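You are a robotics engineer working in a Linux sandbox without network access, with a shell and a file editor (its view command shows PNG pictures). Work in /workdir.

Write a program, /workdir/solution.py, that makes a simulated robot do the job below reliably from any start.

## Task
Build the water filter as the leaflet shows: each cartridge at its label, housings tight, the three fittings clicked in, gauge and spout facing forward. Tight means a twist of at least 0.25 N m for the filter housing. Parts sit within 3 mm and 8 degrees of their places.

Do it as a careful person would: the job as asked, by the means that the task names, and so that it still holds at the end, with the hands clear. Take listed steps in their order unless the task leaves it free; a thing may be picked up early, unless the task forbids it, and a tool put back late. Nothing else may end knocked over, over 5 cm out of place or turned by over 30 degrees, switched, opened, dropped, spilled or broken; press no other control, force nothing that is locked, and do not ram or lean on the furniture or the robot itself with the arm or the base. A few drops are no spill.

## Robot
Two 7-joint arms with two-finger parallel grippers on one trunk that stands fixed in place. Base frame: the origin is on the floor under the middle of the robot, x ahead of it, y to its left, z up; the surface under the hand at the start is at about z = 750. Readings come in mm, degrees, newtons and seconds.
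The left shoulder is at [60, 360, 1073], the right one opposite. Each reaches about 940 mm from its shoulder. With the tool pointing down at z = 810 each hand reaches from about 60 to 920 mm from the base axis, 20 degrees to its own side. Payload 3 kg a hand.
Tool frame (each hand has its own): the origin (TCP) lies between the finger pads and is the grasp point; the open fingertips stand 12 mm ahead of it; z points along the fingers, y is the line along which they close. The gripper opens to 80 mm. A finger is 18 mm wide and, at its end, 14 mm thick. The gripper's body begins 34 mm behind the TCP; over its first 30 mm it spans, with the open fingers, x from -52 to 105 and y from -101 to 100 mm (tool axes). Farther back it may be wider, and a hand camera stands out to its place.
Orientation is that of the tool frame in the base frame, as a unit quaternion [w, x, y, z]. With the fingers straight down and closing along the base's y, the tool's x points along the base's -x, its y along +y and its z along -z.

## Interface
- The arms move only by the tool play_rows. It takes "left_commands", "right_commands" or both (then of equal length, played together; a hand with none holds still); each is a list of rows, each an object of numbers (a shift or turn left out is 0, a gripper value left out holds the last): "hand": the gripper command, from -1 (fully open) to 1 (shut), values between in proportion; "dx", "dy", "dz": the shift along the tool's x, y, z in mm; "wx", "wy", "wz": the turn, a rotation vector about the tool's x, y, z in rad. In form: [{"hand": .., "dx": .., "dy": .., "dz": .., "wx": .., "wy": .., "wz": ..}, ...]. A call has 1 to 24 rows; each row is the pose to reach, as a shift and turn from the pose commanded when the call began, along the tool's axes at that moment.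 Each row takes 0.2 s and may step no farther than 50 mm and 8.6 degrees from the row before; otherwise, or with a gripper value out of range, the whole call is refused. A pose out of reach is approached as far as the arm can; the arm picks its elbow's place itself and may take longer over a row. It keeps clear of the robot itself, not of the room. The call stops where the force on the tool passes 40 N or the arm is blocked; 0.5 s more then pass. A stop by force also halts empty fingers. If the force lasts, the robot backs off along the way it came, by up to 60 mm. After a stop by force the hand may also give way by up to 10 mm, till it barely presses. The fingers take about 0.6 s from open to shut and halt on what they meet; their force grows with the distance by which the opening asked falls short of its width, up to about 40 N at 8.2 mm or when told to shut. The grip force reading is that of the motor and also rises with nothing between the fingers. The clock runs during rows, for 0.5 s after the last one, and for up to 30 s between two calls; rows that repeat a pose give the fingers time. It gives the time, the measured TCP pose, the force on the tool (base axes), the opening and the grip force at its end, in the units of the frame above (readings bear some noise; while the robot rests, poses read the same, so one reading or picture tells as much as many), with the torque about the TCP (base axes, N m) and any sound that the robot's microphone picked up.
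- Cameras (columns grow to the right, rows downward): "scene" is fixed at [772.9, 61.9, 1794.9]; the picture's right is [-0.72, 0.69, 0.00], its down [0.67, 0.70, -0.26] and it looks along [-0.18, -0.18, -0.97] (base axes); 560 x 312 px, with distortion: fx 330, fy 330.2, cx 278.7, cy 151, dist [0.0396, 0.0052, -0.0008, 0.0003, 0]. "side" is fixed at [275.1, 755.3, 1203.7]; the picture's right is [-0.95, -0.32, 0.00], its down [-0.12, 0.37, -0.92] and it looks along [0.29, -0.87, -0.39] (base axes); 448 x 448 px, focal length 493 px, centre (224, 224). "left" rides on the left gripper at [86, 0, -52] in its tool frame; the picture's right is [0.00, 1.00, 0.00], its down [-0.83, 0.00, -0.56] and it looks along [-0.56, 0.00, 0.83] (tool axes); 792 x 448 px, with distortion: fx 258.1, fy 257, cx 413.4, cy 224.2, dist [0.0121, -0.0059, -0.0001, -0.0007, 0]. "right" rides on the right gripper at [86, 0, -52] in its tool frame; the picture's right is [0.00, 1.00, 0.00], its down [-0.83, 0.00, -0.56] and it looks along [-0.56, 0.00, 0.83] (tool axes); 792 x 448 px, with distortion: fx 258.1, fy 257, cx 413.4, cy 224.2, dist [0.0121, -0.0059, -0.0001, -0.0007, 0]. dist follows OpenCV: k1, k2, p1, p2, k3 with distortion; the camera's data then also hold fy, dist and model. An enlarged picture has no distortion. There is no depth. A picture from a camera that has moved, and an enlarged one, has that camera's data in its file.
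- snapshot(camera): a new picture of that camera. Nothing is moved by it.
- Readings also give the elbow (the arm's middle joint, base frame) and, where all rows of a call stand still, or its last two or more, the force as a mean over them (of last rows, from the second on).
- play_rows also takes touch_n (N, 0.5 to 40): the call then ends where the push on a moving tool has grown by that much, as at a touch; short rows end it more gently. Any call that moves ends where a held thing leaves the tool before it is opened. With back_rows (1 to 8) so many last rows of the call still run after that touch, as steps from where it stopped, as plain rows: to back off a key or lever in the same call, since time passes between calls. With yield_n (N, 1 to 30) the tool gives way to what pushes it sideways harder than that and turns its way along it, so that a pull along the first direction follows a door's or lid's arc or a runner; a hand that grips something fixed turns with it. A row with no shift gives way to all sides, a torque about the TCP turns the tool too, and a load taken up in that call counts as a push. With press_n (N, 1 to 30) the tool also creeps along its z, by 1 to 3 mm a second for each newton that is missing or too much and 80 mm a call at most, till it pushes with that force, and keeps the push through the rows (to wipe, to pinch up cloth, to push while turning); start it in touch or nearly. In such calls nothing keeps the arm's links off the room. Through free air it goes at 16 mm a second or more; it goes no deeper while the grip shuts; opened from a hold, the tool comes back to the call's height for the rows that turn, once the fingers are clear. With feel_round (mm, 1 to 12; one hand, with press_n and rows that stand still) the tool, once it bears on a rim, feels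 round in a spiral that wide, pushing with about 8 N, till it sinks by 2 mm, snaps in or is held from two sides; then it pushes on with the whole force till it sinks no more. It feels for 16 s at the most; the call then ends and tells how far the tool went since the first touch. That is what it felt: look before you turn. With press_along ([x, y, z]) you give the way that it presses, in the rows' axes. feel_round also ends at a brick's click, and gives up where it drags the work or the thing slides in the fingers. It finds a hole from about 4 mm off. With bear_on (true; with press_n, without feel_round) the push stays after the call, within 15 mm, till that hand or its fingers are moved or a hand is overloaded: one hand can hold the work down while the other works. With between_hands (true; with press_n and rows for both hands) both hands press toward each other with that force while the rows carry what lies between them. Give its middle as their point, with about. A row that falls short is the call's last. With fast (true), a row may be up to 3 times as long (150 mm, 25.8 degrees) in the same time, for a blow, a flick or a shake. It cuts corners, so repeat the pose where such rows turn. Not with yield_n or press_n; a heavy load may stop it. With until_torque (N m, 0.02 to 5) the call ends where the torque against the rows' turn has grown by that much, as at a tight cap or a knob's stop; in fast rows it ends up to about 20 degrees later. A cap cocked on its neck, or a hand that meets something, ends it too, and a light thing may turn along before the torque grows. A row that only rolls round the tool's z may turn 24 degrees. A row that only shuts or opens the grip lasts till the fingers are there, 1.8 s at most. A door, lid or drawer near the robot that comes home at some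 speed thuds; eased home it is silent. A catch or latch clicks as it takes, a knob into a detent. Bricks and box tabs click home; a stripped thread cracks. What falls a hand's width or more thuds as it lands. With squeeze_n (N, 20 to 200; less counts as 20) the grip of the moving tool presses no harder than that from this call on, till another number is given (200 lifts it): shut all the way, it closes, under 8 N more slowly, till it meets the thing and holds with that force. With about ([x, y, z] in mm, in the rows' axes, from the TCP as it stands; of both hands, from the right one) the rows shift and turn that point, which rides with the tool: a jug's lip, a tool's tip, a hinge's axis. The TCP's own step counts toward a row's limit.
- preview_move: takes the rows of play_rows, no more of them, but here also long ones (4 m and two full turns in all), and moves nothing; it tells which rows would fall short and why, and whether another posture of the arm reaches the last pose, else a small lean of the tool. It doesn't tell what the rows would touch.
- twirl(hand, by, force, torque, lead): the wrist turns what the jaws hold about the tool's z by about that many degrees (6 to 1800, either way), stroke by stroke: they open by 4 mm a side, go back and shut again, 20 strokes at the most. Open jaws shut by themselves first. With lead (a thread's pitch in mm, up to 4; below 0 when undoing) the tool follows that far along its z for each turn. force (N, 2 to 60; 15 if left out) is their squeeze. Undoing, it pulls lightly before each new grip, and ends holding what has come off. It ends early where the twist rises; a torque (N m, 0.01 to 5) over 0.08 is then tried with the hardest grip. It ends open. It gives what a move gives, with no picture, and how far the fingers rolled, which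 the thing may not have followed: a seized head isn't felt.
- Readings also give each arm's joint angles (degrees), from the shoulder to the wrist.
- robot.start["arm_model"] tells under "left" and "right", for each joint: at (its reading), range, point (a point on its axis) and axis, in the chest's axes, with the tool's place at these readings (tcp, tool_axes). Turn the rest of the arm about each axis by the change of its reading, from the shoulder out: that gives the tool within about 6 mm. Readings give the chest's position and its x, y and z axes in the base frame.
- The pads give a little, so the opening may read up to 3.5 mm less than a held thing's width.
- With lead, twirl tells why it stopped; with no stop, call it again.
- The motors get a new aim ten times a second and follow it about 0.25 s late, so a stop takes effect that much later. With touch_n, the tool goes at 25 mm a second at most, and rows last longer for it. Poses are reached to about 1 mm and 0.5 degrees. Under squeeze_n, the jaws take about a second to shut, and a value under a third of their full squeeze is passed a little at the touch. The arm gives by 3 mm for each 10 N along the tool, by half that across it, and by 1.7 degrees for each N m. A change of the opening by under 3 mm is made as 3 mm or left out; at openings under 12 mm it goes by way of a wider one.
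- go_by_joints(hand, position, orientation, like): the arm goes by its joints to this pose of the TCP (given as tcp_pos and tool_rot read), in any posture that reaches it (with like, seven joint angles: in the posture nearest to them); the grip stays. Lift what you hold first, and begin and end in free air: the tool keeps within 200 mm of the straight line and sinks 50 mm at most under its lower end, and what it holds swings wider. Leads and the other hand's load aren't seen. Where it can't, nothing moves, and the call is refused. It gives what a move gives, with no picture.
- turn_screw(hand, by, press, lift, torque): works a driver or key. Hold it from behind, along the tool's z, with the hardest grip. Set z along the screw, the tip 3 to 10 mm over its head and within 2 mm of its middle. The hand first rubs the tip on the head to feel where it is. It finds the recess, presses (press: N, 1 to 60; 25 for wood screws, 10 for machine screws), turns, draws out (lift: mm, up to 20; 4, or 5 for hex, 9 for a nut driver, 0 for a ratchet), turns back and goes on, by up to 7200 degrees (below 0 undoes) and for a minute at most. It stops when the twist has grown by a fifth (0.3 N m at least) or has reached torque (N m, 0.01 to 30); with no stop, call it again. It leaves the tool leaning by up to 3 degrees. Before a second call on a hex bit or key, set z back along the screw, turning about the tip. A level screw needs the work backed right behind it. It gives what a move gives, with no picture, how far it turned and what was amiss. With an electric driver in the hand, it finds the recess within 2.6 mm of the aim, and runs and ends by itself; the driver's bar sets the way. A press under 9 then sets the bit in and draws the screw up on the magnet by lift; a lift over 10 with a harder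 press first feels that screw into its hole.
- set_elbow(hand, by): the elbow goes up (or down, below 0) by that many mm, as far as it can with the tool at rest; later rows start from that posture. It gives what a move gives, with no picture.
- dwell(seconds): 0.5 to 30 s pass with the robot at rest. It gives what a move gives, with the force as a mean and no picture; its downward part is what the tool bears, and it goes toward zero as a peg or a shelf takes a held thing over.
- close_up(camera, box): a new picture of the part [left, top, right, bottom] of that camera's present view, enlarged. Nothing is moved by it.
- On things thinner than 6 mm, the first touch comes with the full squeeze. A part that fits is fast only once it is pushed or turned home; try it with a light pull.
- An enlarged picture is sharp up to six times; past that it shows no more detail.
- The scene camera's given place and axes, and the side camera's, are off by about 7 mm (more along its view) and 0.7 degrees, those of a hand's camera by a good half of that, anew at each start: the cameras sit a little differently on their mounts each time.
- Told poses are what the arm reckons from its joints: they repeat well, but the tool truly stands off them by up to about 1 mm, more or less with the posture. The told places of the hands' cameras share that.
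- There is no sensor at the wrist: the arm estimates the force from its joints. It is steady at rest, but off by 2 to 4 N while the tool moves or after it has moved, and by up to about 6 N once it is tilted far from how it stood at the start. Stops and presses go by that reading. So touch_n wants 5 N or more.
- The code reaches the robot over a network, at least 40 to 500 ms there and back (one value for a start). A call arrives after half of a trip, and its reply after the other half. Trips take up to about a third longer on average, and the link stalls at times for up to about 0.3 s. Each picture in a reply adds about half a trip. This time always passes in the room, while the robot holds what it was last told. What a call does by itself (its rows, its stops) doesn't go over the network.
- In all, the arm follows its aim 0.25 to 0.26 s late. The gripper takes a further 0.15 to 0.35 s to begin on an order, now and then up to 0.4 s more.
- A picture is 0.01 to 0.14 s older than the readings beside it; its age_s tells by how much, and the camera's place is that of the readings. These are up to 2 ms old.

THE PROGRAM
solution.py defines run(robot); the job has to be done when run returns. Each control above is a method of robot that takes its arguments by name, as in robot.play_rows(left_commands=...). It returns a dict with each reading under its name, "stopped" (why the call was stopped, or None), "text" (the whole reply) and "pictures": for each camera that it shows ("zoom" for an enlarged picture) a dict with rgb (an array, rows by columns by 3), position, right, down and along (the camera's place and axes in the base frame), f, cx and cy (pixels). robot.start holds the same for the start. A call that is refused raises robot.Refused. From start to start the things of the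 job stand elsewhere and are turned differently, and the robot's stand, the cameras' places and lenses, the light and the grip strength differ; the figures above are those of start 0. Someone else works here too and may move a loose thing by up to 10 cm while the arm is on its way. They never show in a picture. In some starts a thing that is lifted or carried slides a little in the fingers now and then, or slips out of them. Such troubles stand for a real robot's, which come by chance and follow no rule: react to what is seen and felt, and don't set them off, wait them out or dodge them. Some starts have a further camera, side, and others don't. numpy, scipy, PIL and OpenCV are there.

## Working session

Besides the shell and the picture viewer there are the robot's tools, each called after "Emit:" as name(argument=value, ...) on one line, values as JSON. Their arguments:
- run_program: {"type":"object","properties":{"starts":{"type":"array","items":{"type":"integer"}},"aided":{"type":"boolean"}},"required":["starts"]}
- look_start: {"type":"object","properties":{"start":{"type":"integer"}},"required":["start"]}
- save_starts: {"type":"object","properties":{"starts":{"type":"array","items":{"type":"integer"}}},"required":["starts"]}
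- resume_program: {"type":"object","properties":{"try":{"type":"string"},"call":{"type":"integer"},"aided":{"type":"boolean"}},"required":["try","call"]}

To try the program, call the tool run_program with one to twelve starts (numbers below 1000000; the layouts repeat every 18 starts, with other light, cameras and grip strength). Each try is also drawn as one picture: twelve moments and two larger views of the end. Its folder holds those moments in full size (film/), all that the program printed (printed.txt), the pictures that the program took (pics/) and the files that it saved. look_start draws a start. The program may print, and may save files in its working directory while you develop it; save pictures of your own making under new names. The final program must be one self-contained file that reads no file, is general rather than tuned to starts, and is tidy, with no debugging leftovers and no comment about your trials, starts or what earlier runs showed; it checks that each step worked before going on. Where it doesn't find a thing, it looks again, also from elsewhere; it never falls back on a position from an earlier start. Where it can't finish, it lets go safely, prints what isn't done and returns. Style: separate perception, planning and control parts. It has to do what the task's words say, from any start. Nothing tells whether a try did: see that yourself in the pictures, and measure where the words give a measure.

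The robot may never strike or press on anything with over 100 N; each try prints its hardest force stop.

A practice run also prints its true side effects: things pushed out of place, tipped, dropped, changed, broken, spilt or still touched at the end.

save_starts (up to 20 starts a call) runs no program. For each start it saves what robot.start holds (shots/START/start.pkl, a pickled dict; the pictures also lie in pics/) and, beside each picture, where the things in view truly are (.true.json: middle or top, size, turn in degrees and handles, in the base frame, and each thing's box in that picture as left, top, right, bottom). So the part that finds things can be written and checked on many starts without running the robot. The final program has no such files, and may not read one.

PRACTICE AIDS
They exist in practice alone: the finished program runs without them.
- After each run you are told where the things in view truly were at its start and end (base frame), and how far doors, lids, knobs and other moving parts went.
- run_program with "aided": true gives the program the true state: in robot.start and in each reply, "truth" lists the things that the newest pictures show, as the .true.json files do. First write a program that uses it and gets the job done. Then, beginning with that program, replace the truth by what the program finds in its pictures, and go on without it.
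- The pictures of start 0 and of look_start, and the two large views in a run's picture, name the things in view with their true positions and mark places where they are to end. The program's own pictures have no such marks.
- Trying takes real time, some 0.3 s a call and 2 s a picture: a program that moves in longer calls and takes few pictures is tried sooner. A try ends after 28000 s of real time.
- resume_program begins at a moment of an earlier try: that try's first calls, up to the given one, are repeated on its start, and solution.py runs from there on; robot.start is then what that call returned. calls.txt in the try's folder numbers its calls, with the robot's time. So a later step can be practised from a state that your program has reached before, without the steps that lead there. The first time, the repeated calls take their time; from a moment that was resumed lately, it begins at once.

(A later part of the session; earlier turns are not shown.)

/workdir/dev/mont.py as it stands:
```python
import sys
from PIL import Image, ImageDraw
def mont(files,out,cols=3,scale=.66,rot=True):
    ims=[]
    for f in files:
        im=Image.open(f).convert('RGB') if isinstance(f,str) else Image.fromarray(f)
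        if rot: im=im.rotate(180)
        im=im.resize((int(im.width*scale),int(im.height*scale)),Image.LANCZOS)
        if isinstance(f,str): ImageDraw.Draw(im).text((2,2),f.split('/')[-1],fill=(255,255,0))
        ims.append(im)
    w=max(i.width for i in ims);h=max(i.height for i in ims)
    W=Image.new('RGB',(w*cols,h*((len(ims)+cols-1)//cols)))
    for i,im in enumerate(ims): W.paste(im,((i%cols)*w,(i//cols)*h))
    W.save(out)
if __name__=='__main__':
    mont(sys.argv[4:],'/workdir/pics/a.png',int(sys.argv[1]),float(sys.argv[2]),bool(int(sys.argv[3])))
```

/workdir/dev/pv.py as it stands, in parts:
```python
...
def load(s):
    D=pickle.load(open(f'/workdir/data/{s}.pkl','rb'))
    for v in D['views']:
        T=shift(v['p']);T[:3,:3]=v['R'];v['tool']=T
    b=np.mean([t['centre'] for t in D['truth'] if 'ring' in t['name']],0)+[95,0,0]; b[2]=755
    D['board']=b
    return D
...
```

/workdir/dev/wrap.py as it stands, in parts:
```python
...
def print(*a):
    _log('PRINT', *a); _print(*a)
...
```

```bash
cd /workdir; cat dev/pv.py dev/rp.py dev/v.py dev/plan2.py dev/truths.py; ls; ls runs 2>/dev/null | tail -30; python - <<'E'
import json
d=json.load(open('/workdir/shots/1/pics/000_scene.true.json'))
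print(json.dumps(d)[:2500])
E
```

```text
import sys,glob,pickle,time,types,os
import numpy as np,cv2
sys.path.insert(0,'/workdir/dev')
from mont import mont
np.set_printoptions(precision=2,suppress=True,linewidth=200)
exec(''.join(open(f).read() for f in sorted(glob.glob('/workdir/src/*.py'))))
STARTS=[18,20,21,22,23,25,28,33]
def load(s):
    D=pickle.load(open(f'/workdir/data/{s}.pkl','rb'))
    for v in D['views']:
        T=shift(v['p']);T[:3,:3]=v['R'];v['tool']=T
    b=np.mean([t['centre'] for t in D['truth'] if 'ring' in t['name']],0)+[95,0,0]; b[2]=755
    D['board']=b
    return D
def draw(view,items,k=1):
    im=np.clip((np.exp(view.tones[0])-.12)*95,0,255).astype(np.uint8)
    if k!=1: im=cv2.resize(im,None,fx=k,fy=k,interpolation=cv2.INTER_CUBIC)
    for shape,pose in items:
        if pose is None: continue
        e=shape.edges(pose,view.eye,view.blockers)
        for u in (view.project(e.points)[0]+.5)*k-.5:
            if np.all(abs(u)<5000): cv2.circle(im,(int(u[0]*16),int(u[1]*16)),20,(255,255,0),-1,cv2.LINE_AA,4)
    return im
def show(ims,cols=3,scale=.64): mont(ims,'/workdir/pics/a.png',cols,scale,True)
def truth_of(D,kind):
    return [t for t in D['truth'] if {'cap':'end cap'}.get(kind.name,kind.name) in t['name']]
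def cmp(D,part,off=0):
    t=min(truth_of(D,part.kind),key=lambda t:norm(part.middle-t['centre']))
    return t,part.middle-off-t['centre']
KN={k.name:k for k in KINDS}
_T={}
def tape(run):
    if run not in _T: _T[run]=pickle.load(open(glob.glob(f'/workdir/runs/{run}*/tape.pkl')[0],'rb'))
    return _T[run]
def full(v,T):
    if isinstance(v,list): return [full(x,T) for x in v]
    if not isinstance(v,tuple): return v
    if v[0]=='view':
        p=list(T['tape'][v[1]][2]['pictures'].values())[0]
        w=View(dict(p,rgb=cv2.imdecode(p['rgb'],1)),v[2],SAME,[Rod(*b) for b in v[4]]);w.camera=v[3];w.eye=place(v[3]);return w
    if v[0]=='kind': return KN[v[1]]
    if v[0]=='part': return Part(KN[v[1]],*v[2:])
    if v[0]=='rod': return Rod(*v[1:])
    if v[0]=='match': return Match(*v[1:])
    if v[0]=='bench': return Bench(*v[1:])
    if v[0]=='shape':
        s=Shape(v[1],v[2]);s.fixed,s.round,s.solids=v[3].astype(float),v[4].astype(float),[Rod(*b) for b in v[5]];return s
def fits(run,name=None,ns=None):
    T=tape(run)
    for f in T['fits']:
        if (name is None or f['name'] in name) and (ns is None or f['n'] in ns):
            yield types.SimpleNamespace(name=f['name'],n=f['n'],args=full(f['args'],T),result=full(f['result'],T),truth=f['truth'],run=run)
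def true_mid(f,kind,near):
    c=[t for t in f.truth if {'cap':'end cap'}.get(kind.name,kind.name) in t['name']]
    return np.array(min(c,key=lambda t:norm(near-t['centre']))['centre']) if c else np.full(3,np.nan)
def picture(f,before=False):
    a=f.args
    if f.name=='look_closely': return draw(a[1][0],[(a[0].kind.shape,a[0].pose if before else f.result.pose)])
    if f.name=='look_at_held': return draw(a[2],[(a[0].shape,a[2].tool@(a[1] if before else f.result.pose))])
    if f.name=='look_at_seated': return draw(a[2],[(a[0].shape,a[1] if before else f.result.pose)])
    if f.name=='locate': return draw(a[3],[(a[0],a[1] if before else f.result.pose)])
"""replay RUN: run the run's own solution.py with the present wrapper against its tape (to make fits)"""
import sys,glob,pickle,cv2,os,numpy as np
d=glob.glob(f'/workdir/runs/{sys.argv[1]}*/')[0]
T=pickle.load(open(d+'tape.pkl','rb'))
class R:
    class Refused(Exception): pass
    start=T['start'];i=0
    def __getattr__(s,name):
        def call(**k):
            n,k0,r=T['tape'][s.i];s.i+=1
            assert n==name
            if isinstance(r,str): raise s.Refused(r)
            return dict(r,pictures={c:dict(p,rgb=cv2.imdecode(p['rgb'],1)) for c,p in r['pictures'].items()})
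        return call
src=open(d+'solution.py').read().split('\n\n# ---- DEV WRAPPER')[0]+open('/workdir/dev/wrap.py').read()
os.chdir(d);g={'__name__':'sol'};import types;m=types.ModuleType('sol');sys.modules['sol']=m;exec(src,m.__dict__);m.run(R())
"""v.py RUN cols scale n[b]...  : draw fits"""
from pv import *
ims=[]
for a in sys.argv[4:]:
    run,a=a.split(':') if ':' in a else (sys.argv[1],a)
    for f in fits(run,None,[int(a.rstrip('b'))]): ims.append(picture(f,a.endswith('b')))
show(ims,int(sys.argv[2]),float(sys.argv[3]))
from plan1 import *
rng=np.random.default_rng(int(sys.argv[1]))
for s in range(18):
  for rep in range(2):
    bench,loose=world(s); P=Planner(SH); steps=leaflet_steps(CARTRIDGES)
    placed=[Part(g.kind,g.pose(bench.base,g.home)) for st in steps[:4] for g in st]
    loose=[p for p in loose if p.kind.stem]
    for p in loose:
        if not p.upright:
            for k in range(300):
                q=bench.resting(p.kind,p.kind.rests[-1],p.middle+rng.normal(0,1+k/30,3),rng.uniform(0,360))
                if np.isfinite(Relief(bench.solids([o for o in loose if o is not p]+placed)).crowding(carry(q,part_outline(p.kind)*[.8,.8,1])[None]+2*Z)[0]): break
            p.pose=q
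    step=list(steps[4]); n=0; out=[]
    while step and n<8:
        n+=1
        for g in step:
            m=[P.next_move(p,g,bench,[o for o in loose+placed if o is not p]) for p in loose if p.kind is g.kind][0]
            if np.isfinite(m.cost): break
        else: out.append(f'FAIL {g.kind.name} {m.part.middle-place(bench.board)} {heading(m.part.pose[:3,2]):.0f}'); break
        txt=f"{m.part.kind.name[:1]}{m.side[0].upper()}{m.cost:.0f}s{m.grasp.slant}"
        if m.goal: loose.remove(m.part); placed.append(Part(g.kind,g.pose(bench.base,g.home))); step.remove(g)
        else: m.part.pose=m.target
        out.append(txt)
    print(s,*out,end=' | ',flush=True)
import json,glob
def truth(s):
    out={}
    for f in sorted(glob.glob(f'/workdir/shots/{s}/pics/*.true.json')):
        for t in json.load(open(f))['things']:
            out[(t['name'],tuple(t.get('centre',t.get('top',[0]))))]=t
    return list(out.values())
data
dev
pics
runs
shots
solution.py
src
start0
002_start0
003_start0
004_start2
005_start1
006_start1
007_start3
008_start1
009_start1
010_start1
011_start1
012_start13
012_start3
015_start22
016_start18
016_start20
016_start21
016_start23
016_start25
016_start28
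016_start33
017_start6
018_start6
019_start1
020_start1
021_start1
{"time_s": 0.0, "things": [{"name": "sealing ring", "centre": [495.0, 0.0, 765.0], "size": [56.0, 56.0, 4.0], "yaw": -90.0, "tilt": 0, "foot_top_z": [763.0, 767.0], "box": [284, 108, 298, 123]}, {"name": "sediment cartridge", "centre": [840.0, 94.0, 788.0], "size": [39.0, 39.0, 76.0], "yaw": -134.0, "tilt": 0, "foot_top_z": [750.0, 826.0], "box": [350, 175, 367, 186]}, {"name": "end cap", "centre": [640.0, 207.0, 761.0], "size": [46.0, 46.0, 12.0], "yaw": 28.0, "tilt": 0, "foot_top_z": [755.0, 767.0], "box": [348, 115, 361, 127]}, {"name": "sealing ring", "centre": [495.0, -85.0, 765.0], "size": [56.0, 56.0, 4.0], "yaw": -90.0, "tilt": 0, "foot_top_z": [763.0, 767.0], "box": [264, 118, 279, 133]}, {"name": "carbon cartridge", "centre": [630.0, 130.0, 793.0], "size": [39.0, 39.0, 76.0], "yaw": -90.0, "tilt": 0, "foot_top_z": [755.0, 831.0], "box": [331, 120, 346, 134]}, {"name": "end cap", "centre": [530.0, 201.0, 761.0], "size": [46.0, 46.0, 12.0], "yaw": 41.0, "tilt": 0, "foot_top_z": [755.0, 767.0], "box": [333, 95, 345, 104]}, {"name": "sealing ring", "centre": [495.0, -170.0, 765.0], "size": [56.0, 56.0, 4.0], "yaw": -90.0, "tilt": 0, "foot_top_z": [763.0, 767.0], "box": [245, 129, 260, 144]}, {"name": "mineral cartridge", "centre": [726.0, 221.0, 793.0], "size": [39.0, 39.0, 76.0], "yaw": 45.0, "tilt": 0, "foot_top_z": [755.0, 831.0], "box": [364, 131, 381, 144]}, {"name": "end cap", "centre": [545.0, 130.0, 761.0], "size": [46.0, 46.0, 12.0], "yaw": -90.0, "tilt": 0, "foot_top_z": [755.0, 767.0], "box": [319, 104, 332, 116]}, {"name": "filter housing", "centre": [700.0, -300.0, 802.0], "size": [56.0, 56.0, 95.0], "yaw": -90.0, "tilt": 0, "foot_top_z": [755.0, 850.0], "box": [239, 192, 257, 209]}, {"name":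 "filter housing", "centre": [700.0, -385.0, 802.0], "size": [56.0, 56.0, 95.0], "yaw": -90.0, "tilt": 0, "foot_top_z": [755.0, 850.0], "box": [218, 203, 237, 221]}, {"name": "filter housing", "centre": [620.0, -342.0, 802.0], "size": [56.0, 56.0, 95.0], "yaw": -90.0, "tilt": 0, "foot_top_z": [755.0, 850.0], "box": [218, 179, 237, 195]}, {"name": "hose connector", "centre": [442.0, 109.0, 763.0], "size": [17.0, 17.0, 46.0], "yaw": -84.0, "tilt": 92, "foot_top_z": [752.0, 774.0], "box": [303, 86, 313, 95]}, {"name": "pressure gauge", "centre": [455.0, 192.0, 763.0], "size": [38.0, 17.0, 62.0], "yaw": -96.0, "tilt": 91, "foot_top_z": [754.0, 772.0], "box": [321, 75, 332, 86]}, {"name": "spout", "centre": [493.0, -320.0, 815.0], "size": [17.0, 70.0, 120
```

```bash
cd /workdir; cat dev/plan1.py; head -c 9000 runs/021_start1/log.txt
```

```text
from pv import *
from truths import truth
SH={'left':np.array([60,360,1073.]),'right':np.array([60,-360,1073.])}
def world(s,flip=0):
    t=truth(s); b=np.mean([x['centre'] for x in t if 'ring' in x['name']],0)+[95,0,0]; b[2]=755
    bench=Bench(shift(b),shift(b+[66,0,26])); parts=[]
    for k in KINDS:
        for x in t:
            if {'cap':'end cap','ring':'sealing ring'}.get(k.name,k.name) in x['name']:
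                c=np.array(x['centre'])
                if x['tilt']>45: pose=bench.resting(k,k.rests[1],c,x['yaw']+180*flip)
                elif k is SPOUT: pose=shift(b+HOLDERS['spout']+[0,0,1])
                else: R=turn(Y,x['tilt'] if x['tilt']>3 else 0); pose=shift(c)@R@shift(-k.middle)
                parts.append(Part(k,pose))
    return bench,parts
def lean(T): return f"{angle_between(T[:3,2],-Z):.0f}"
if __name__=='__main__':
  for s in map(int,sys.argv[2:]):
    bench,loose=world(s,int(sys.argv[1])); P=Planner(SH); placed=[]; t0=time.time(); out=[]
    for step in leaflet_steps(CARTRIDGES):
        step=list(step); n=0
        while step and n<12:
            n+=1
            for g in step:
                ms=[P.next_move(p,g,bench,[o for o in loose+placed if o is not p]) for p in loose if p.kind is g.kind]
                m=min(ms,key=lambda m:m.cost)
                if np.isfinite(m.cost): break
            else: out.append(f'FAIL {g.kind.name} {[place(p.pose)-place(bench.board) for p in loose if p.kind is g.kind]}'); break
            txt=f"{m.part.kind.name[:3]}{m.side[0].upper()}{m.cost:.0f}"+(f"[s{m.grasp.slant} {lean(m.pick)}>{lean(m.drop)}]" if m.grasp.slant or m.cost>5 else '')
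            if m.goal: loose.remove(m.part); placed.append(Part(g.kind,g.pose(bench.base,g.home))); step.remove(g)
            else: m.part.pose=m.target; txt+=f"@{'up' if m.part.upright else 'ly'}({m.part.middle[0]-bench.board[0,3]:.0f},{m.part.middle[1]-bench.board[1,3]:.0f})"
            out.append(txt)
    print(s,place(bench.board)[:2],*out,f'{time.time()-t0:.0f}s',flush=True)
STATE 174
choose_move()
  in_reach(Move(mineral[727.0, 221.2, 793.0] z[-0.02, -0.01, 1.0] yaw-0 s0.77 left cost4.5 slant15 w39 pick[726.6 221.0 815.9 z[0.184, -0.189, -0.965] yaw129.6] drop[656.5 -170.8 857.1 z[0.198, -0.166, -0.966] yaw140.1] GOAL))
    #175 preview_move 'every row is in reach'
    #176 preview_move 'left hand would fall short: row 3, 4, 5 (row 3: the arm would meet the other arm; short by 5.0 mm and 0.0 degrees; no clear posture reaches the last pose from here)'
    = False
  in_reach(Move(mineral[727.0, 221.2, 793.0] z[-0.02, -0.01, 1.0] yaw-0 s0.77 left cost4.6 slant15 w39 pick[726.6 221.0 815.9 z[0.184, -0.189, -0.965] yaw129.6] drop[656.5 -170.8 857.1 z[0.088, -0.243, -0.966] yaw110.1] GOAL))
    #177 preview_move 'every row is in reach'
    #178 preview_move 'left hand would fall short: row 4, 5 (row 4: the arm would meet the other arm; short by 120.0 mm and 14.0 degrees; no clear posture reaches the last pose from here)'
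    = False
  in_reach(Move(mineral[727.0, 221.2, 793.0] z[-0.02, -0.01, 1.0] yaw-0 s0.77 left cost4.6 slant15 w39 pick[726.6 221.0 815.9 z[0.184, -0.189, -0.965] yaw129.6] drop[656.5 -170.8 857.1 z[0.254, -0.045, -0.966] yaw170.1] GOAL))
    #179 preview_move 'every row is in reach'
    #180 preview_move 'left hand would fall short: row 3, 4, 5 (row 3: the arm would meet the other arm; short by 30.0 mm and 1.0 degrees; no clear posture reaches the last pose from here)'
    = False
  in_reach(Move(mineral[727.0, 221.2, 793.0] z[-0.02, -0.01, 1.0] yaw-0 s0.77 left cost4.6 slant15 w39 pick[726.6 221.0 815.9 z[-0.237, 0.055, -0.97] yaw170.1] drop[656.5 -170.8 857.1 z[0.254, 0.045, -0.966] yaw10.0] GOAL))
    #181 preview_move 'every row is in reach'
    #182 preview_move 'left hand would fall short: row 6, 7, 8 (row 6: the arm would meet the other arm; short by 48.0 mm and 13.0 degrees; no clear posture reaches the last pose from here)'
    = False
  in_reach(Move(carbon[630.9, 130.0, 793.8] z[-0.03, -0.0, 1.0] yaw0 s0.72 left cost1.1 slant0 w39 pick[630.3 129.9 816.8 z[0.027, 0.005, -1.0] yaw160.2] drop[656.4 -85.8 857.1 z[-0.001, -0.0, -1.0] yaw140.0] GOAL))
    #183 preview_move 'every row is in reach'
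    #184 preview_move 'left hand would fall short: row 4, 5 (row 4: the arm would meet the other arm; short by 21.0 mm and 2.0 degrees; no clear posture reaches the last pose from here; it does with the tool turned by [-11.'
    = False
  in_reach(Move(carbon[630.9, 130.0, 793.8] z[-0.03, -0.0, 1.0] yaw0 s0.72 left cost1.1 slant0 w39 pick[630.3 129.9 816.8 z[0.027, 0.005, -1.0] yaw160.2] drop[656.4 -85.8 857.1 z[-0.001, -0.0, -1.0] yaw170.0] GOAL))
    #185 preview_move 'every row is in reach'
    #186 preview_move 'left hand would fall short: row 4, 5 (row 4: the arm would meet the other arm; short by 61.0 mm and 1.0 degrees; no clear posture reaches the last pose from here; it does with the tool turned by [-15.'
    = False
  in_reach(Move(carbon[630.9, 130.0, 793.8] z[-0.03, -0.0, 1.0] yaw0 s0.72 left cost1.1 slant0 w39 pick[630.3 129.9 816.8 z[0.027, 0.005, -1.0] yaw160.2] drop[656.4 -85.8 857.1 z[-0.001, -0.0, -1.0] yaw110.0] GOAL))
    #187 preview_move 'every row is in reach'
    #188 preview_move 'left hand would fall short: row 4, 5 (row 4: the arm would meet the other arm; short by 21.0 mm and 3.0 degrees; no clear posture reaches the last pose from here; it does with the tool turned by [-6.0'
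    = False
  in_reach(Move(carbon[630.9, 130.0, 793.8] z[-0.03, -0.0, 1.0] yaw0 s0.72 left cost1.2 slant0 w39 pick[630.3 129.9 816.8 z[0.027, 0.005, -1.0] yaw160.2] drop[656.4 -85.8 857.1 z[-0.001, -0.0, -1.0] yaw-160.0] GOAL))
    #189 preview_move 'every row is in reach'
    #190 preview_move 'left hand would fall short: row 4, 5 (row 4: the arm would meet the other arm; short by 76.0 mm and 3.0 degrees; no clear posture reaches the last pose from here; it does with the tool turned by [-14.'
    = False
  in_reach(Move(sediment[839.7, 94.6, 788.0] z[-0.0, -0.01, 1.0] yaw-0 s0.60 left cost2.5 slant15 w39 pick[839.6 94.5 811.0 z[0.246, -0.082, -0.966] yaw159.9] drop[656.4 -0.8 857.1 z[0.224, -0.129, -0.966] yaw150.1] GOAL))
    #191 preview_move 'every row is in reach'
    #192 preview_move 'every row is in reach'
    = True
  = Move(sediment[839.7, 94.6, 788.0] z[-0.0, -0.01, 1.0] yaw-0 s0.60 left cost2.5 slant15 w39 pick[839.6 94.5 811.0 z[0.246, -0.082, -0.966] yaw159.9] drop[656.4 -0.8 857.1 z[0.224, -0.129, -0.966] yaw150.1] GOAL) cpu3
carry_out(Move(sediment[839.7, 94.6, 788.0] z[-0.0, -0.01, 1.0] yaw-0 s0.60 left cost2.5 slant15 w39 pick[839.6 94.5 811.0 z[0.246, -0.082, -0.966] yaw159.9] drop[656.4 -0.8 857.1 z[0.224, -0.129, -0.966] yaw150.1] GOAL))
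  aim(left, Move(sediment[839.7, 94.6, 788.0] z[-0.0, -0.01, 1.0] yaw-0 s0.60 left cost2.5 slant15 w39 pick[839.6 94.5 811.0 z[0.246, -0.082, -0.966] yaw159.9] drop[656.4 -0.8 857.1 z[0.224, -0.129, -0.966] yaw150.1] GOAL))
    #193 t236 l 1r hand-0.45  -> [429.9, 379.4, 1080.2] F[0.2, -0.9, 0.7] T[0.13, 0.04, 0.04] w57.6 
    park(right)
      #194 t236 r 1r dx-0.50 dy0.53 dz-36.81  -> [655.4, -170.6, 907.0] F[0.9, 1.4, 1.2] T[-0.14, 0.13, -0.08] w48.8 
      #195 t241 r 20r dx-205.52 dy14.34 dz-99.93 wx0.01 wy-0.01 wz2.55  -> [505.1, -309.6, 1008.1] F[2.4, 1.3, 0.2] T[-0.15, 0.15, -0.1] w48.8 
      #196 t244 r 11r dx89.07 dy50.85 dz-70.10 wx-0.00 wz1.27  -> [429.9, -379.8, 1078.2] F[1.9, 1.8, -0.1] T[-0.3, 0.06, 0.01] w48.8 
    #197 t247 l 12r dx-401.46 dy-284.37 dz190.53 wx0.04 wy-0.26 wz0.35  -> [831.6, 95.5, 890.4] F[0.9, -0.3, 0.1] T[-0.08, 0.08, 0.07] w57.6 
    #198 close_up pic1 {'camera': 'left', 'box': [253, 83, 575, 265]}
    look_closely(sediment[839.7, 94.6, 788.0] z[-0.0, -0.01, 1.0] yaw-0 s0.60)
      = sediment[840.2, 93.5, 788.1] z[-0.0, 0.0, 1.0] yaw-0 s0.72 | true [840.0, 94.0, 788.0] err [ 0.22 -0.48  0.05]
    = [840.1 93.5 811.1 z[0.246, -0.09, -0.965] yaw160.0]
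  pick_up(left, Move(sediment[840.2, 93.5, 788.1] z[-0.0, 0.0, 1.0] yaw-0 s0.60 left cost2.5 slant15 w39 pick[839.6 94.5 811.0 z[0.246, -0.082, -0.966] yaw159.9] drop[656.4 -0.8 857.1 z[0.224, -0.129, -0.966] yaw150.1] GOAL), [840.1 93.5 811.1 z[0.246, -0.09, -0.965] yaw160.0])
    #199 t248 l 1r dx-0.72 dy0.20 dz0.59 wx0.01 wy-0.01  -> [833.2, 96.4, 888.8] F[0.5, -0.5, 0.0] T[-0.08, 0.11, 0.11] w57.6 
    #200 t250 l 4r dx11.74 dy-0.05 dz42.59  -> [832.5, 96.3, 845.5] F[0.3, -0.6, 1.2] T[0.01, -0.01, 0.1] w57.6 
    #201 t251 l 5r dx2.55 dy0.04 dz9.76 {'touch_n': 8} -> [832.6, 95.9, 834.7] F[1.1, -0.2, 0.7] T[0.0, 0.03, 0.06] w57.6 
    #202 t254 l 9r dx-0.07 dy0.13 dz24.86 {'touch_n': 8} -> [838.8, 93.7, 811.5] F[0.6, 0.0, 2.1] T[-0.07, 0.08, 0.02] w57.6 
    #203 t256 l 1r hand1.00  -> [838.8, 93.7, 811.5] F[0.7, 0.1, 2.2] T[-0.08, 0.06, 0.01] w38.8 
    #204 t257 l 3r dx-5.26 dy-0.20 dz-19.51  -> [838.7, 93.5, 830.5] F[-0.1, -0.5, 0.9] T[-0.03, 0.01, 0.08] w38.8 
  set_down(left, Move(sediment[840.2, 93.5, 788.1] z[-0.0, 0.0, 1.0] yaw-0 s0.60 left cost2.5 slant15 w39 pick[839.6 94.5 811.0 z[0.246, -0.082, -0.966] yaw159.9] drop[656.4 -0.8 857.1 z[0.224, -0.129, -0.966] yaw150.1] GOAL))
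    sight_target(left, Move(sediment[840.2, 93.5, 788.1] z[-0.0, 0.0, 1.0] yaw-0 s0.60 left cost2.5 slant15 w39 pick[839.6 94.5 811.0 z[0.246, -0.082, -0.966] yaw159.9] drop[656.4 -0.8 857.1 z[0.224, -0.129, -0.966] yaw150.1] GOAL), [656.3 -0.8 796.1 z[0.001, 0.0, 1.0] yaw-30.0])
      park(right)
      #205 t258 l 4r dx-16.26 dy-0.02 dz-59.72  -> [839.0, 93.0, 893.2] F[0.4, -1.3, 0.0] T[0.09, 0.1, 0.07] w38.8 
      #206 t260 l 7r dx111.83 dy-155.11 dz-30.81 wx0.05 wz0.17  -> [677.4, -11.7, 892.7] F[1.3, -0.2, 0.9] T[-0.02, 0.16, 0.05] w38.8 
      #207 close_up pic2 {'camera': 'left', 'box': [163, 150, 661, 431]}
      look_at_held(sediment, [15.9 0.0 59.3 z[-0.26, 0.002, -0.966] yaw-179.9])
        = [15.3 -0.8 59.1 z[-0.262, 0.008, -0.965] yaw-180.0] s0.62
      sight_base(left, ndarray)
        #208 close_up pic3 {'camera': 'left', 'box': [61, 0, 654, 335]}
        locate([656.4 -85.8 782.1 z[0.001, 0.0, 1.0] yaw0.0], ndarray, 0.50)
          = [657.9 -85.8 781.6 z[0.001, -0.001, 1.0] yaw0.2] s0.64
      = [657.7 -0.9 795.7 z[0.001, -0.001, 1.0] yaw-29.8]
    #209 t263 l 1r dx23.46 dy0.29 dz-6.82 wx-0.01  -> [656.4, -0.4, 895.0] F[0.6, -0.3, -0.3] T[-0.03, 0.15, 0.05] w38.8 
    #210 t264 l 2r dx4.61 dy0.19 dz15.34  -> [656.7, 0.6, 878.6] F[0.4, -0.2, 0.2] T[-0.08, 0.02, 0.11] w38.8 
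    #211 t267 l 9r dx7.01 dy-0.24 dz25.14 {'touch_n': 8} -> [656.4, 0.9, 856.5] F[1.4, 0.2, 1.6] T[-0.15, 0.16, 0.11] w38.8 STOP stopped in row 8 (left hand): the force 
  let_go(left)
    #212 t268 l 1r hand-0.45  -> [656.3, 0.9, 856.4] F[1.1, 0.3, 1.3] T[-0.12, 0.17, 0.12] w58.0 
    #213 t269 l 3r dx0.08 dy-0.04 dz-24.95  -> [650.0, 3.7, 880.1] F[-0.4, -0.4, 0.9] T[0.02, -0.06, 0.05] w58.0 
    = sediment[658.0, -0.9, 834.0] z[0.0, 0.0, 1.0] yaw-30 s1.00 | true [677.0, -13.0, 870.0] err [-19.    12.09 -36.01]
  is_home(left, Goal, sediment[658.0, -0.9, 834.0] z[0.0, 0.0, 1.0] yaw-
```

```bash
cd /workdir; grep -n "tighten(" runs/021_start1/log.txt | head -3; n=$(grep -n "tighten(" runs/021_start1/log.txt | head -1 | cut -d: -f1); sed -n "$((n-32)),$((n+62))p" runs/021_start1/log.txt | cut -c1-230
```

```text
557:  tighten(housing[657.2, -0.8, 842.9] z[-0.0, 0.0, 1.0] yaw140 s1.00, Goal)
      = housing[700.1, -300.5, 802.8] z[0.0, -0.0, 1.0] yaw0 s0.71 | true [700.0, -300.0, 802.0] err [ 0.06 -0.52  0.84]
    = [700.1 -300.7 834.3 z[-0.0, 0.004, -1.0] yaw-130.0]
  pick_up(right, Move(housing[700.1, -300.5, 802.8] z[0.0, -0.0, 1.0] yaw0 s0.58 right cost1.6 slant0 w54 pick[701.6 -299.8 834.3 z[-0.003, -0.003, -1.0] yaw-130.0] drop[657.7 0.1 872.4 z[0.001, -0.001, -1.0] yaw-39.9] GOAL), [700
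    #398 t493 r 1r dx0.96 dy0.71 dz-0.88 wx-0.00 wy-0.01  -> [701.2, -299.6, 914.1] F[1.0, 0.2, 0.9] T[-0.02, 0.15, 0.05] w67.6 
    #399 t494 r 4r dx0.39 dy-0.14 dz45.68  -> [701.5, -299.4, 868.7] F[1.6, 1.4, 0.0] T[-0.18, 0.15, 0.15] w67.6 
    #400 t495 r 1r dx0.61 dy0.01 dz-0.05  -> [701.3, -300.4, 868.8] F[1.5, 1.4, 0.6] T[-0.11, 0.17, 0.11] w67.6 
    #401 t497 r 5r dx0.13 dy0.14 dz9.99 {'touch_n': 8} -> [700.3, -299.9, 858.7] F[0.3, 0.9, 1.0] T[-0.17, 0.07, 0.09] w67.6 
    #402 t499 r 9r dy-0.19 dz24.95 {'touch_n': 8} -> [700.9, -300.5, 834.3] F[0.5, 1.4, 1.5] T[-0.19, 0.03, 0.1] w67.6 
    #403 t501 r 1r hand1.00  -> [700.8, -300.4, 834.3] F[0.3, 1.4, 1.0] T[-0.18, -0.03, 0.06] w54.4 
    #404 t502 r 3r dx-0.01 dy0.01 dz-20.22  -> [700.8, -300.2, 853.8] F[1.5, 2.3, -0.9] T[-0.24, -0.02, -0.01] w54.4 
  set_down(right, Move(housing[700.1, -300.5, 802.8] z[0.0, -0.0, 1.0] yaw0 s0.58 right cost1.6 slant0 w54 pick[701.6 -299.8 834.3 z[-0.003, -0.003, -1.0] yaw-130.0] drop[657.7 0.1 872.4 z[0.001, -0.001, -1.0] yaw-39.9] GOAL))
    sight_target(right, Move(housing[700.1, -300.5, 802.8] z[0.0, -0.0, 1.0] yaw0 s0.58 right cost1.6 slant0 w54 pick[701.6 -299.8 834.3 z[-0.003, -0.003, -1.0] yaw-130.0] drop[657.7 0.1 872.4 z[0.001, -0.001, -1.0] yaw-39.9] GOAL
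      park(left)
      #405 t504 r 6r dx-0.41 dy0.73 dz-118.50  -> [700.7, -300.8, 972.3] F[-0.1, 0.1, -1.3] T[-0.05, -0.14, -0.01] w54.4 
      #406 t507 r 13r dx-203.55 dy250.66 dz1.92 wy0.01 wz-1.57  -> [638.7, 15.4, 972.8] F[1.6, 0.6, 0.3] T[-0.04, 0.06, -0.09] w54.4 
      #407 close_up pic37 {'camera': 'right', 'box': [143, 159, 653, 448]}
      look_at_held(housing, [-0.1 0.0 79.5 z[0.001, 0.002, -1.0] yaw-179.8])
        = [0.1 -0.3 77.3 z[0.011, 0.001, -1.0] yaw-179.9] s0.55
      sight_base(right, ndarray)
        #408 close_up pic38 {'camera': 'right', 'box': [224, 0, 682, 259]}
        locate([658.0 -85.0 781.5 z[-0.001, 0.001, 1.0] yaw0.1], ndarray, 0.50)
          = [656.1 -85.8 781.6 z[-0.0, 0.003, 1.0] yaw-0.1] s0.72
      = [656.3 -0.8 793.3 z[-0.0, 0.003, 1.0] yaw139.9]
    #409 t509 r 1r dx23.14 dy1.14 dz-0.21 wy0.01 wz0.00  -> [655.7, 1.2, 973.3] F[0.8, 1.8, -0.7] T[-0.27, 0.08, 0.04] w54.4 
    #410 t510 r 2r dx0.05 dy0.14 dz15.92  -> [656.2, 0.4, 956.8] F[0.9, 1.6, 1.5] T[-0.1, -0.06, 0.05] w54.4 
    #411 t514 r 20r dx-1.19 dy-0.06 dz86.44 {'touch_n': 8} -> [657.0, 0.1, 872.2] F[2.4, 0.8, 2.7] T[-0.15, -0.07, -0.03] w54.4 
    #412 t516 r 4r dx-0.36 dy0.17 dz5.49 {'touch_n': 8} -> [657.0, 0.1, 872.2] F[0.6, 1.5, 1.4] T[-0.15, -0.11, -0.05] w54.4 STOP stopped in row 4 (right hand): the force
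    #413 t518 r 5r dx-0.97 dy0.55 dz6.09 {'touch_n': 8} -> [656.9, 0.1, 872.2] F[1.0, 1.9, 1.0] T[-0.15, -0.11, -0.04] w54.4 STOP stopped in row 5 (right hand): the force
  let_go(right)
    #414 t519 r 1r hand-0.70  -> [655.8, 0.6, 872.3] F[0.7, 1.3, 0.5] T[-0.04, 0.0, -0.09] w68.4 
    #415 t520 r 3r dx-0.60 dy0.23 dz-25.08  -> [655.2, 0.3, 897.3] F[1.0, 0.6, -0.6] T[-0.17, 0.17, 0.04] w68.4 
    = housing[657.2, -0.8, 842.9] z[-0.0, 0.0, 1.0] yaw140 s1.00 | true [639.0, 17.0, 941.0] err [ 18.2  -17.77 -98.08]
  tighten(housing[657.2, -0.8, 842.9] z[-0.0, 0.0, 1.0] yaw140 s1.00, Goal)
    screw_stroke([656.3 -0.8 785.8 z[-0.0, 0.003, 1.0] yaw-0.1])
      = Stroke(left cost2.1 slant0 sweep230)
    #416 t522 l 1r hand-0.60  -> [429.2, 381.2, 1079.6] F[0.7, -0.6, 0.1] T[0.06, 0.13, -0.01] w63.6 
    park(right)
      #417 t523 r 1r dx0.36 dy0.49 dz-23.73  -> [654.5, -0.2, 920.7] F[0.2, 1.0, -0.9] T[-0.05, 0.02, -0.08] w68.4 
      #418 t528 r 19r dx73.98 dy435.47 dz-156.88 wx-0.02 wy-0.01 wz2.44  -> [428.6, -377.9, 1080.2] F[1.8, 2.6, 0.7] T[-0.22, 0.34, 0.27] w68.4 
    #419 t530 l 11r dx-225.46 dy-380.78 dz159.01 wz1.14  -> [655.3, -0.2, 922.0] F[-0.6, 0.7, 1.1] T[-0.05, -0.01, 0.02] w63.6 
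    sight_base(left, ndarray)
      #420 close_up pic39 {'camera': 'left', 'box': [118, 8, 688, 330]}
      locate([656.1 -85.8 781.6 z[-0.0, 0.003, 1.0] yaw-0.1], ndarray, 0.50)
        = [658.2 -85.2 781.4 z[-0.0, 0.003, 1.0] yaw0.1] s0.68
    park(right)
    #421 t535 l 16r dx-0.06 dy1.77 dz0.18 wz-2.01  -> [657.0, 1.2, 920.7] F[0.6, -0.7, 0.2] T[0.04, 0.16, 0.02] w63.6 
    #422 t538 l 15r dy0.03 dz54.75 {'touch_n': 8} -> [656.8, 0.7, 866.5] F[-0.3, -0.3, 0.5] T[-0.04, -0.11, 0.09] w63.6 
    #423 t540 l 1r hand1.00  -> [657.3, 0.4, 866.6] F[-0.4, -0.6, 0.5] T[0.03, -0.15, 0.06] w54.4 
    #424 t543 l 12r dz1.60 wz4.01 {'until_torque': 0.6} -> [656.5, 0.2, 864.8] F[0.0, -0.3, 1.0] T[0.02, 0.02, -0.03] w54.4 
    #425 t544 l 1r hand-0.60  -> [656.5, 0.2, 864.8] F[0.5, 0.0, 1.1] T[0.03, 0.02, 0.01] w64.4 
    #426 t548 l 12r dz-1.60 wz-4.01  -> [656.9, 0.5, 866.0] F[0.3, -0.1, 0.6] T[-0.09, 0.16, -0.02] w64.4 
    #427 t549 l 1r hand1.00  -> [656.8, 0.1, 866.1] F[0.0, -0.1, 1.1] T[-0.04, 0.12, 0.03] w54.8 
    #428 t552 l 12r dz1.60 wz4.01 {'until_torque': 0.6} -> [656.7, 0.4, 864.4] F[1.8, -1.5, 0.5] T[0.47, 0.15, -0.04] w54.8 
    #429 t554 l 1r hand-0.60  -> [656.8, 0.5, 864.4] F[0.5, 0.1, 0.6] T[0.01, 0.1, 0.0] w64.8 
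    #430 t557 l 12r dz-1.60 wz-4.01  -> [656.6, 0.4, 866.0] F[0.0, -0.7, -0.5] T[0.0, 0.06, 0.02] w64.8 
    #431 t558 l 1r hand1.00  -> [657.4, 0.8, 865.9] F[-0.5, -0.7, -0.6] T[-0.01, 0.02, 0.04] w54.4 
    #432 t561 l 12r dz1.60 wz4.01 {'until_torque': 0.6} -> [656.3, 0.5, 864.3] F[-2.4, -2.6, 0.2] T[0.62, 0.09, 0.14] w54.4 
    #433 t562 l 1r hand-0.60  -> [656.9, 0.2, 864.8] F[-0.3, -2.1, 0.1] T[0.22, -0.05, 0.04] w64.4 
    #434 t565 l 12r dz-1.60 wz-4.01  -> [656.4, 0.1, 866.2] F[0.2, 0.8, 0.8] T[-0.09, 0.07, -0.02] w64.4 
    #435 t567 l 1r hand1.00  -> [656.7, 0.2, 866.2] F[0.5, 0.6, 1.0] T[-0.07, 0.09, -0.06] w54.0 
    #436 t570 l 11r dz1.46 wz3.67 {'until_torque': 0.6} -> [656.9, 0.5, 865.0] F[1.2, -1.1, 0.8] T[0.25, 0.3, -0.03] w54.0 
    #437 t571 l 4r dz0.14 wz0.35 {'until_torque': 0.45} -> [656.9, 0.5, 864.9] F[0.4, -0.9, 1.6] T[0.3, -0.01, -0.05] w54.0 
    #438 t573 l 1r hand-0.60  -> [657.0, 0.6, 864.9] F[0.4, -0.4, 0.7] T[0.08, 0.08, 0.06] w64.0 
    #439 t576 l 12r dz-1.60 wz-4.01  -> [657.2, 0.6, 865.9] F[-0.3, -0.9, 0.1] T[0.07, 0.02, 0.1] w64.0 
    #440 t578 l 1r hand1.00  -> [656.7, 0.2, 866.6] F[-0.2, -0.5, 1.7] T[0.05, 0.01, 0.13] w54.0 
    #441 t583 l 24r dz0.83 wz2.09 {'until_torque': 0.45} -> [656.8, 0.6, 865.6] F[0.6, 0.1, 0.3] T[-0.12, 0.08, -0.04] w54.0 
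    #442 t586 l 22r dz0.76 wz1.92 {'until_torque': 0.45} -> [656.9, 0.7, 865.3] F[1.1, 0.6, 0.3] T[-0.03, 0.07, -0.4] w54.0 STOP stopped in row 11 (left hand): the torqu
    #443 t587 l 1r hand-0.60  -> [656.9, 0.7, 865.3] F[0.7, -0.5, 0.5] T[0.05, 0.11, -0.06] w64.0 
    #444 t590 l 9r dz-1.15 wz-2.90  -> [656.2, 0.3, 866.4] F[0.4, 0.0, 1.0] T[0.04, 0.18, 0.02] w64.0 
    #445 t590 l 1r dx-0.05 dy-0.08 dz0.09 wz0.02  -> [656.4, 0.6, 866.5] F[0.4, -0.2, 1.0] T[0.07, 0.17, 0.04] w64.0 
    #446 t591 l 1r dx-0.07 dy-0.10 dz0.04 wz-0.01  -> [656.3, 0.4, 866.6] F[0.7, -0.5, 0.7] T[0.1, 0.18, 0.05] w64.0 
    #447 t593 l 1r hand1.00  -> [656.5, 0.3, 866.5] F[0.9, -0.6, 0.5] T[0.14, 0.16, 0.01] w54.8 
    #448 t594 l 24r dz0.83 wz2.09 {'until_torque': 0.45} -> [656.5, 0.3, 866.5] F[-0.1, 0.2, 0.9] T[-0.02, 0.05, -0.43] w54.8 STOP stopped in row 2 (left hand): the torque
    #449 t595 l 1r hand-0.60  -> [656.5, 0.3, 866.5] F[-0.7, -0.4, 0.9] T[0.09, 0.05, 0.08] w64.8 
    #450 t596 l 1r dz-0.02 wz-0.05  -> [656.5, 0.3, 866.5] F[-0.8, -0.6, 0.6] T[0.09, -0.05, 0.05] w64.8 
    #451 t597 l 1r dx-0.39 dy-0.05 dz0.16 wz0.01  -> [656.6, 0.4, 866.5] F[-0.8, -0.6, 0.7] T[0.1, -0.05, 0.04] w64.8 
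    #452 t598 l 1r hand1.00  -> [656.6, 0.4, 866.5] F[-0.2, -0.7, 0.2] T[0.11, -0.07, 0.18] w54.8 
    #453 t599 l 24r dz0.83 wz2.09 {'until_torque': 0.45} -> [657.2, 1.0, 866.6] F[1.5, 0.2, -0.6] T[-0.01, 0.12, -0.45] w54.8 STOP stopped in row 2 (left hand): the torque
    #454 t600 l 1r hand-0.60  -> [657.1, 1.0, 866.5] F[-0.6, -0.1, -0.2] T[0.04, 0.03, 0.16] w64.8 
    #455 t601 l 1r dz-0.01 wz-0.03  -> [656.5, 0.0, 866.5] F[0.1, 0.2, 0.7] T[0.03, 0.08, 0.13] w64.8 
    #456 t602 l 1r dx-0.02 dy0.06 dz0.21 wz0.02  -> [656.7, 0.5, 866.4] F[0.1, 0.2, 1.1] T[0.02, 0.08, 0.12] w64.8 
    #457 t604 l 1r hand1.00  -> [656.9, 0.5, 866.5] F[-0.1, 0.0, 1.3] T[0.17, 0.03, 0.2] w54.8 
    #458 t605 l 24r dz0.83 wz2.09 {'until_torque': 0.45} -> [656.8, 0.5, 866.6] F[1.9, -0.4, 0.3] T[0.63, 0.49, -0.35] w54.4 STOP stopped in row 2 (left hand): the torque
    #459 t606 l 1r hand-0.60  -> [656.7, 0.5, 866.6] F[0.9, -0.1, 0.5] T[0.1, 0.12, 0.15] w64.4 
    #460 t607 l 1r dz-0.01 wz-0.02  -> [656.8, 0.6, 866.6] F[0.6, -0.6, 0.5] T[0.11, 0.1, 0.12] w64.4 
    #461 t607 l 1r dx-0.03 dy0.02 dz0.26 wz0.01  -> [656.9, 0.5, 866.5] F[0.8, -0.2, -0.4] T[0.02, 0.09, 0.15] w64.4 
    #462 t609 l 1r hand1.00  -> [656.9, 0.6, 866.4] F[0.7, -0.3, -0.4] T[0.0, 0.09, -0.01] w54.4 
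    #463 t610 l 24r dz0.83 wz2.09 {'until_torque': 0.45} -> [657.1, 0.9, 866.5] F[3.1, -0.9, 0.8] T[0.29, 0.31, -0.43] w54.4 STOP stopped in row 2 (left hand): the torque
    #464 t611 l 1r hand-0.60  -> [656.7, 0.7, 866.3] F[0.4, -1.8, 0.9] T[0.24, 0.08, 0.02] w64.4 
    #465 t612 l 1r wz-0.01  -> [656.7, 0.7, 866.4] F[0.2, -1.1, 0.9] T[0.16, 0.07, 0.0] w64.4 
    #466 t613 l 1r dx0.25 dy-0.06 dz0.08 wz0.00  -> [656.4, 0.2, 866.3] F[0.6, -1.5, 1.2] T[0.21, 0.14, 0.09] w64.4 
    #467 t615 l 1r hand1.00  -> [656.7, 0.4, 866.4] F[-0.4, -0.7, 4.4] T[0.78, 0.72, 0.37] w54.4 
    #468 t616 l 24r dz0.83 wz2.09 {'until_torque': 0.45} -> [656.9, 0.9, 866.5] F[-0.5, 0.8, 3.6] T[0.58, 0.36, -0.32] w54.4 STOP stopped in row 2 (left hand): the torque
    #469 t617 l 1r hand-0.60  -> [656.8, 0.9, 866.5] F[0.0, -0.4, 0.9] T[0.06, -0.01, 0.01] w64.4 
    #470 t618 l 1r dz-0.01 wz-0.01  -> [656.8, 0.8, 866.5] F[-0.6, -0.6, -0.1] T[0.09, 0.0, 0.02] w64.4 
```

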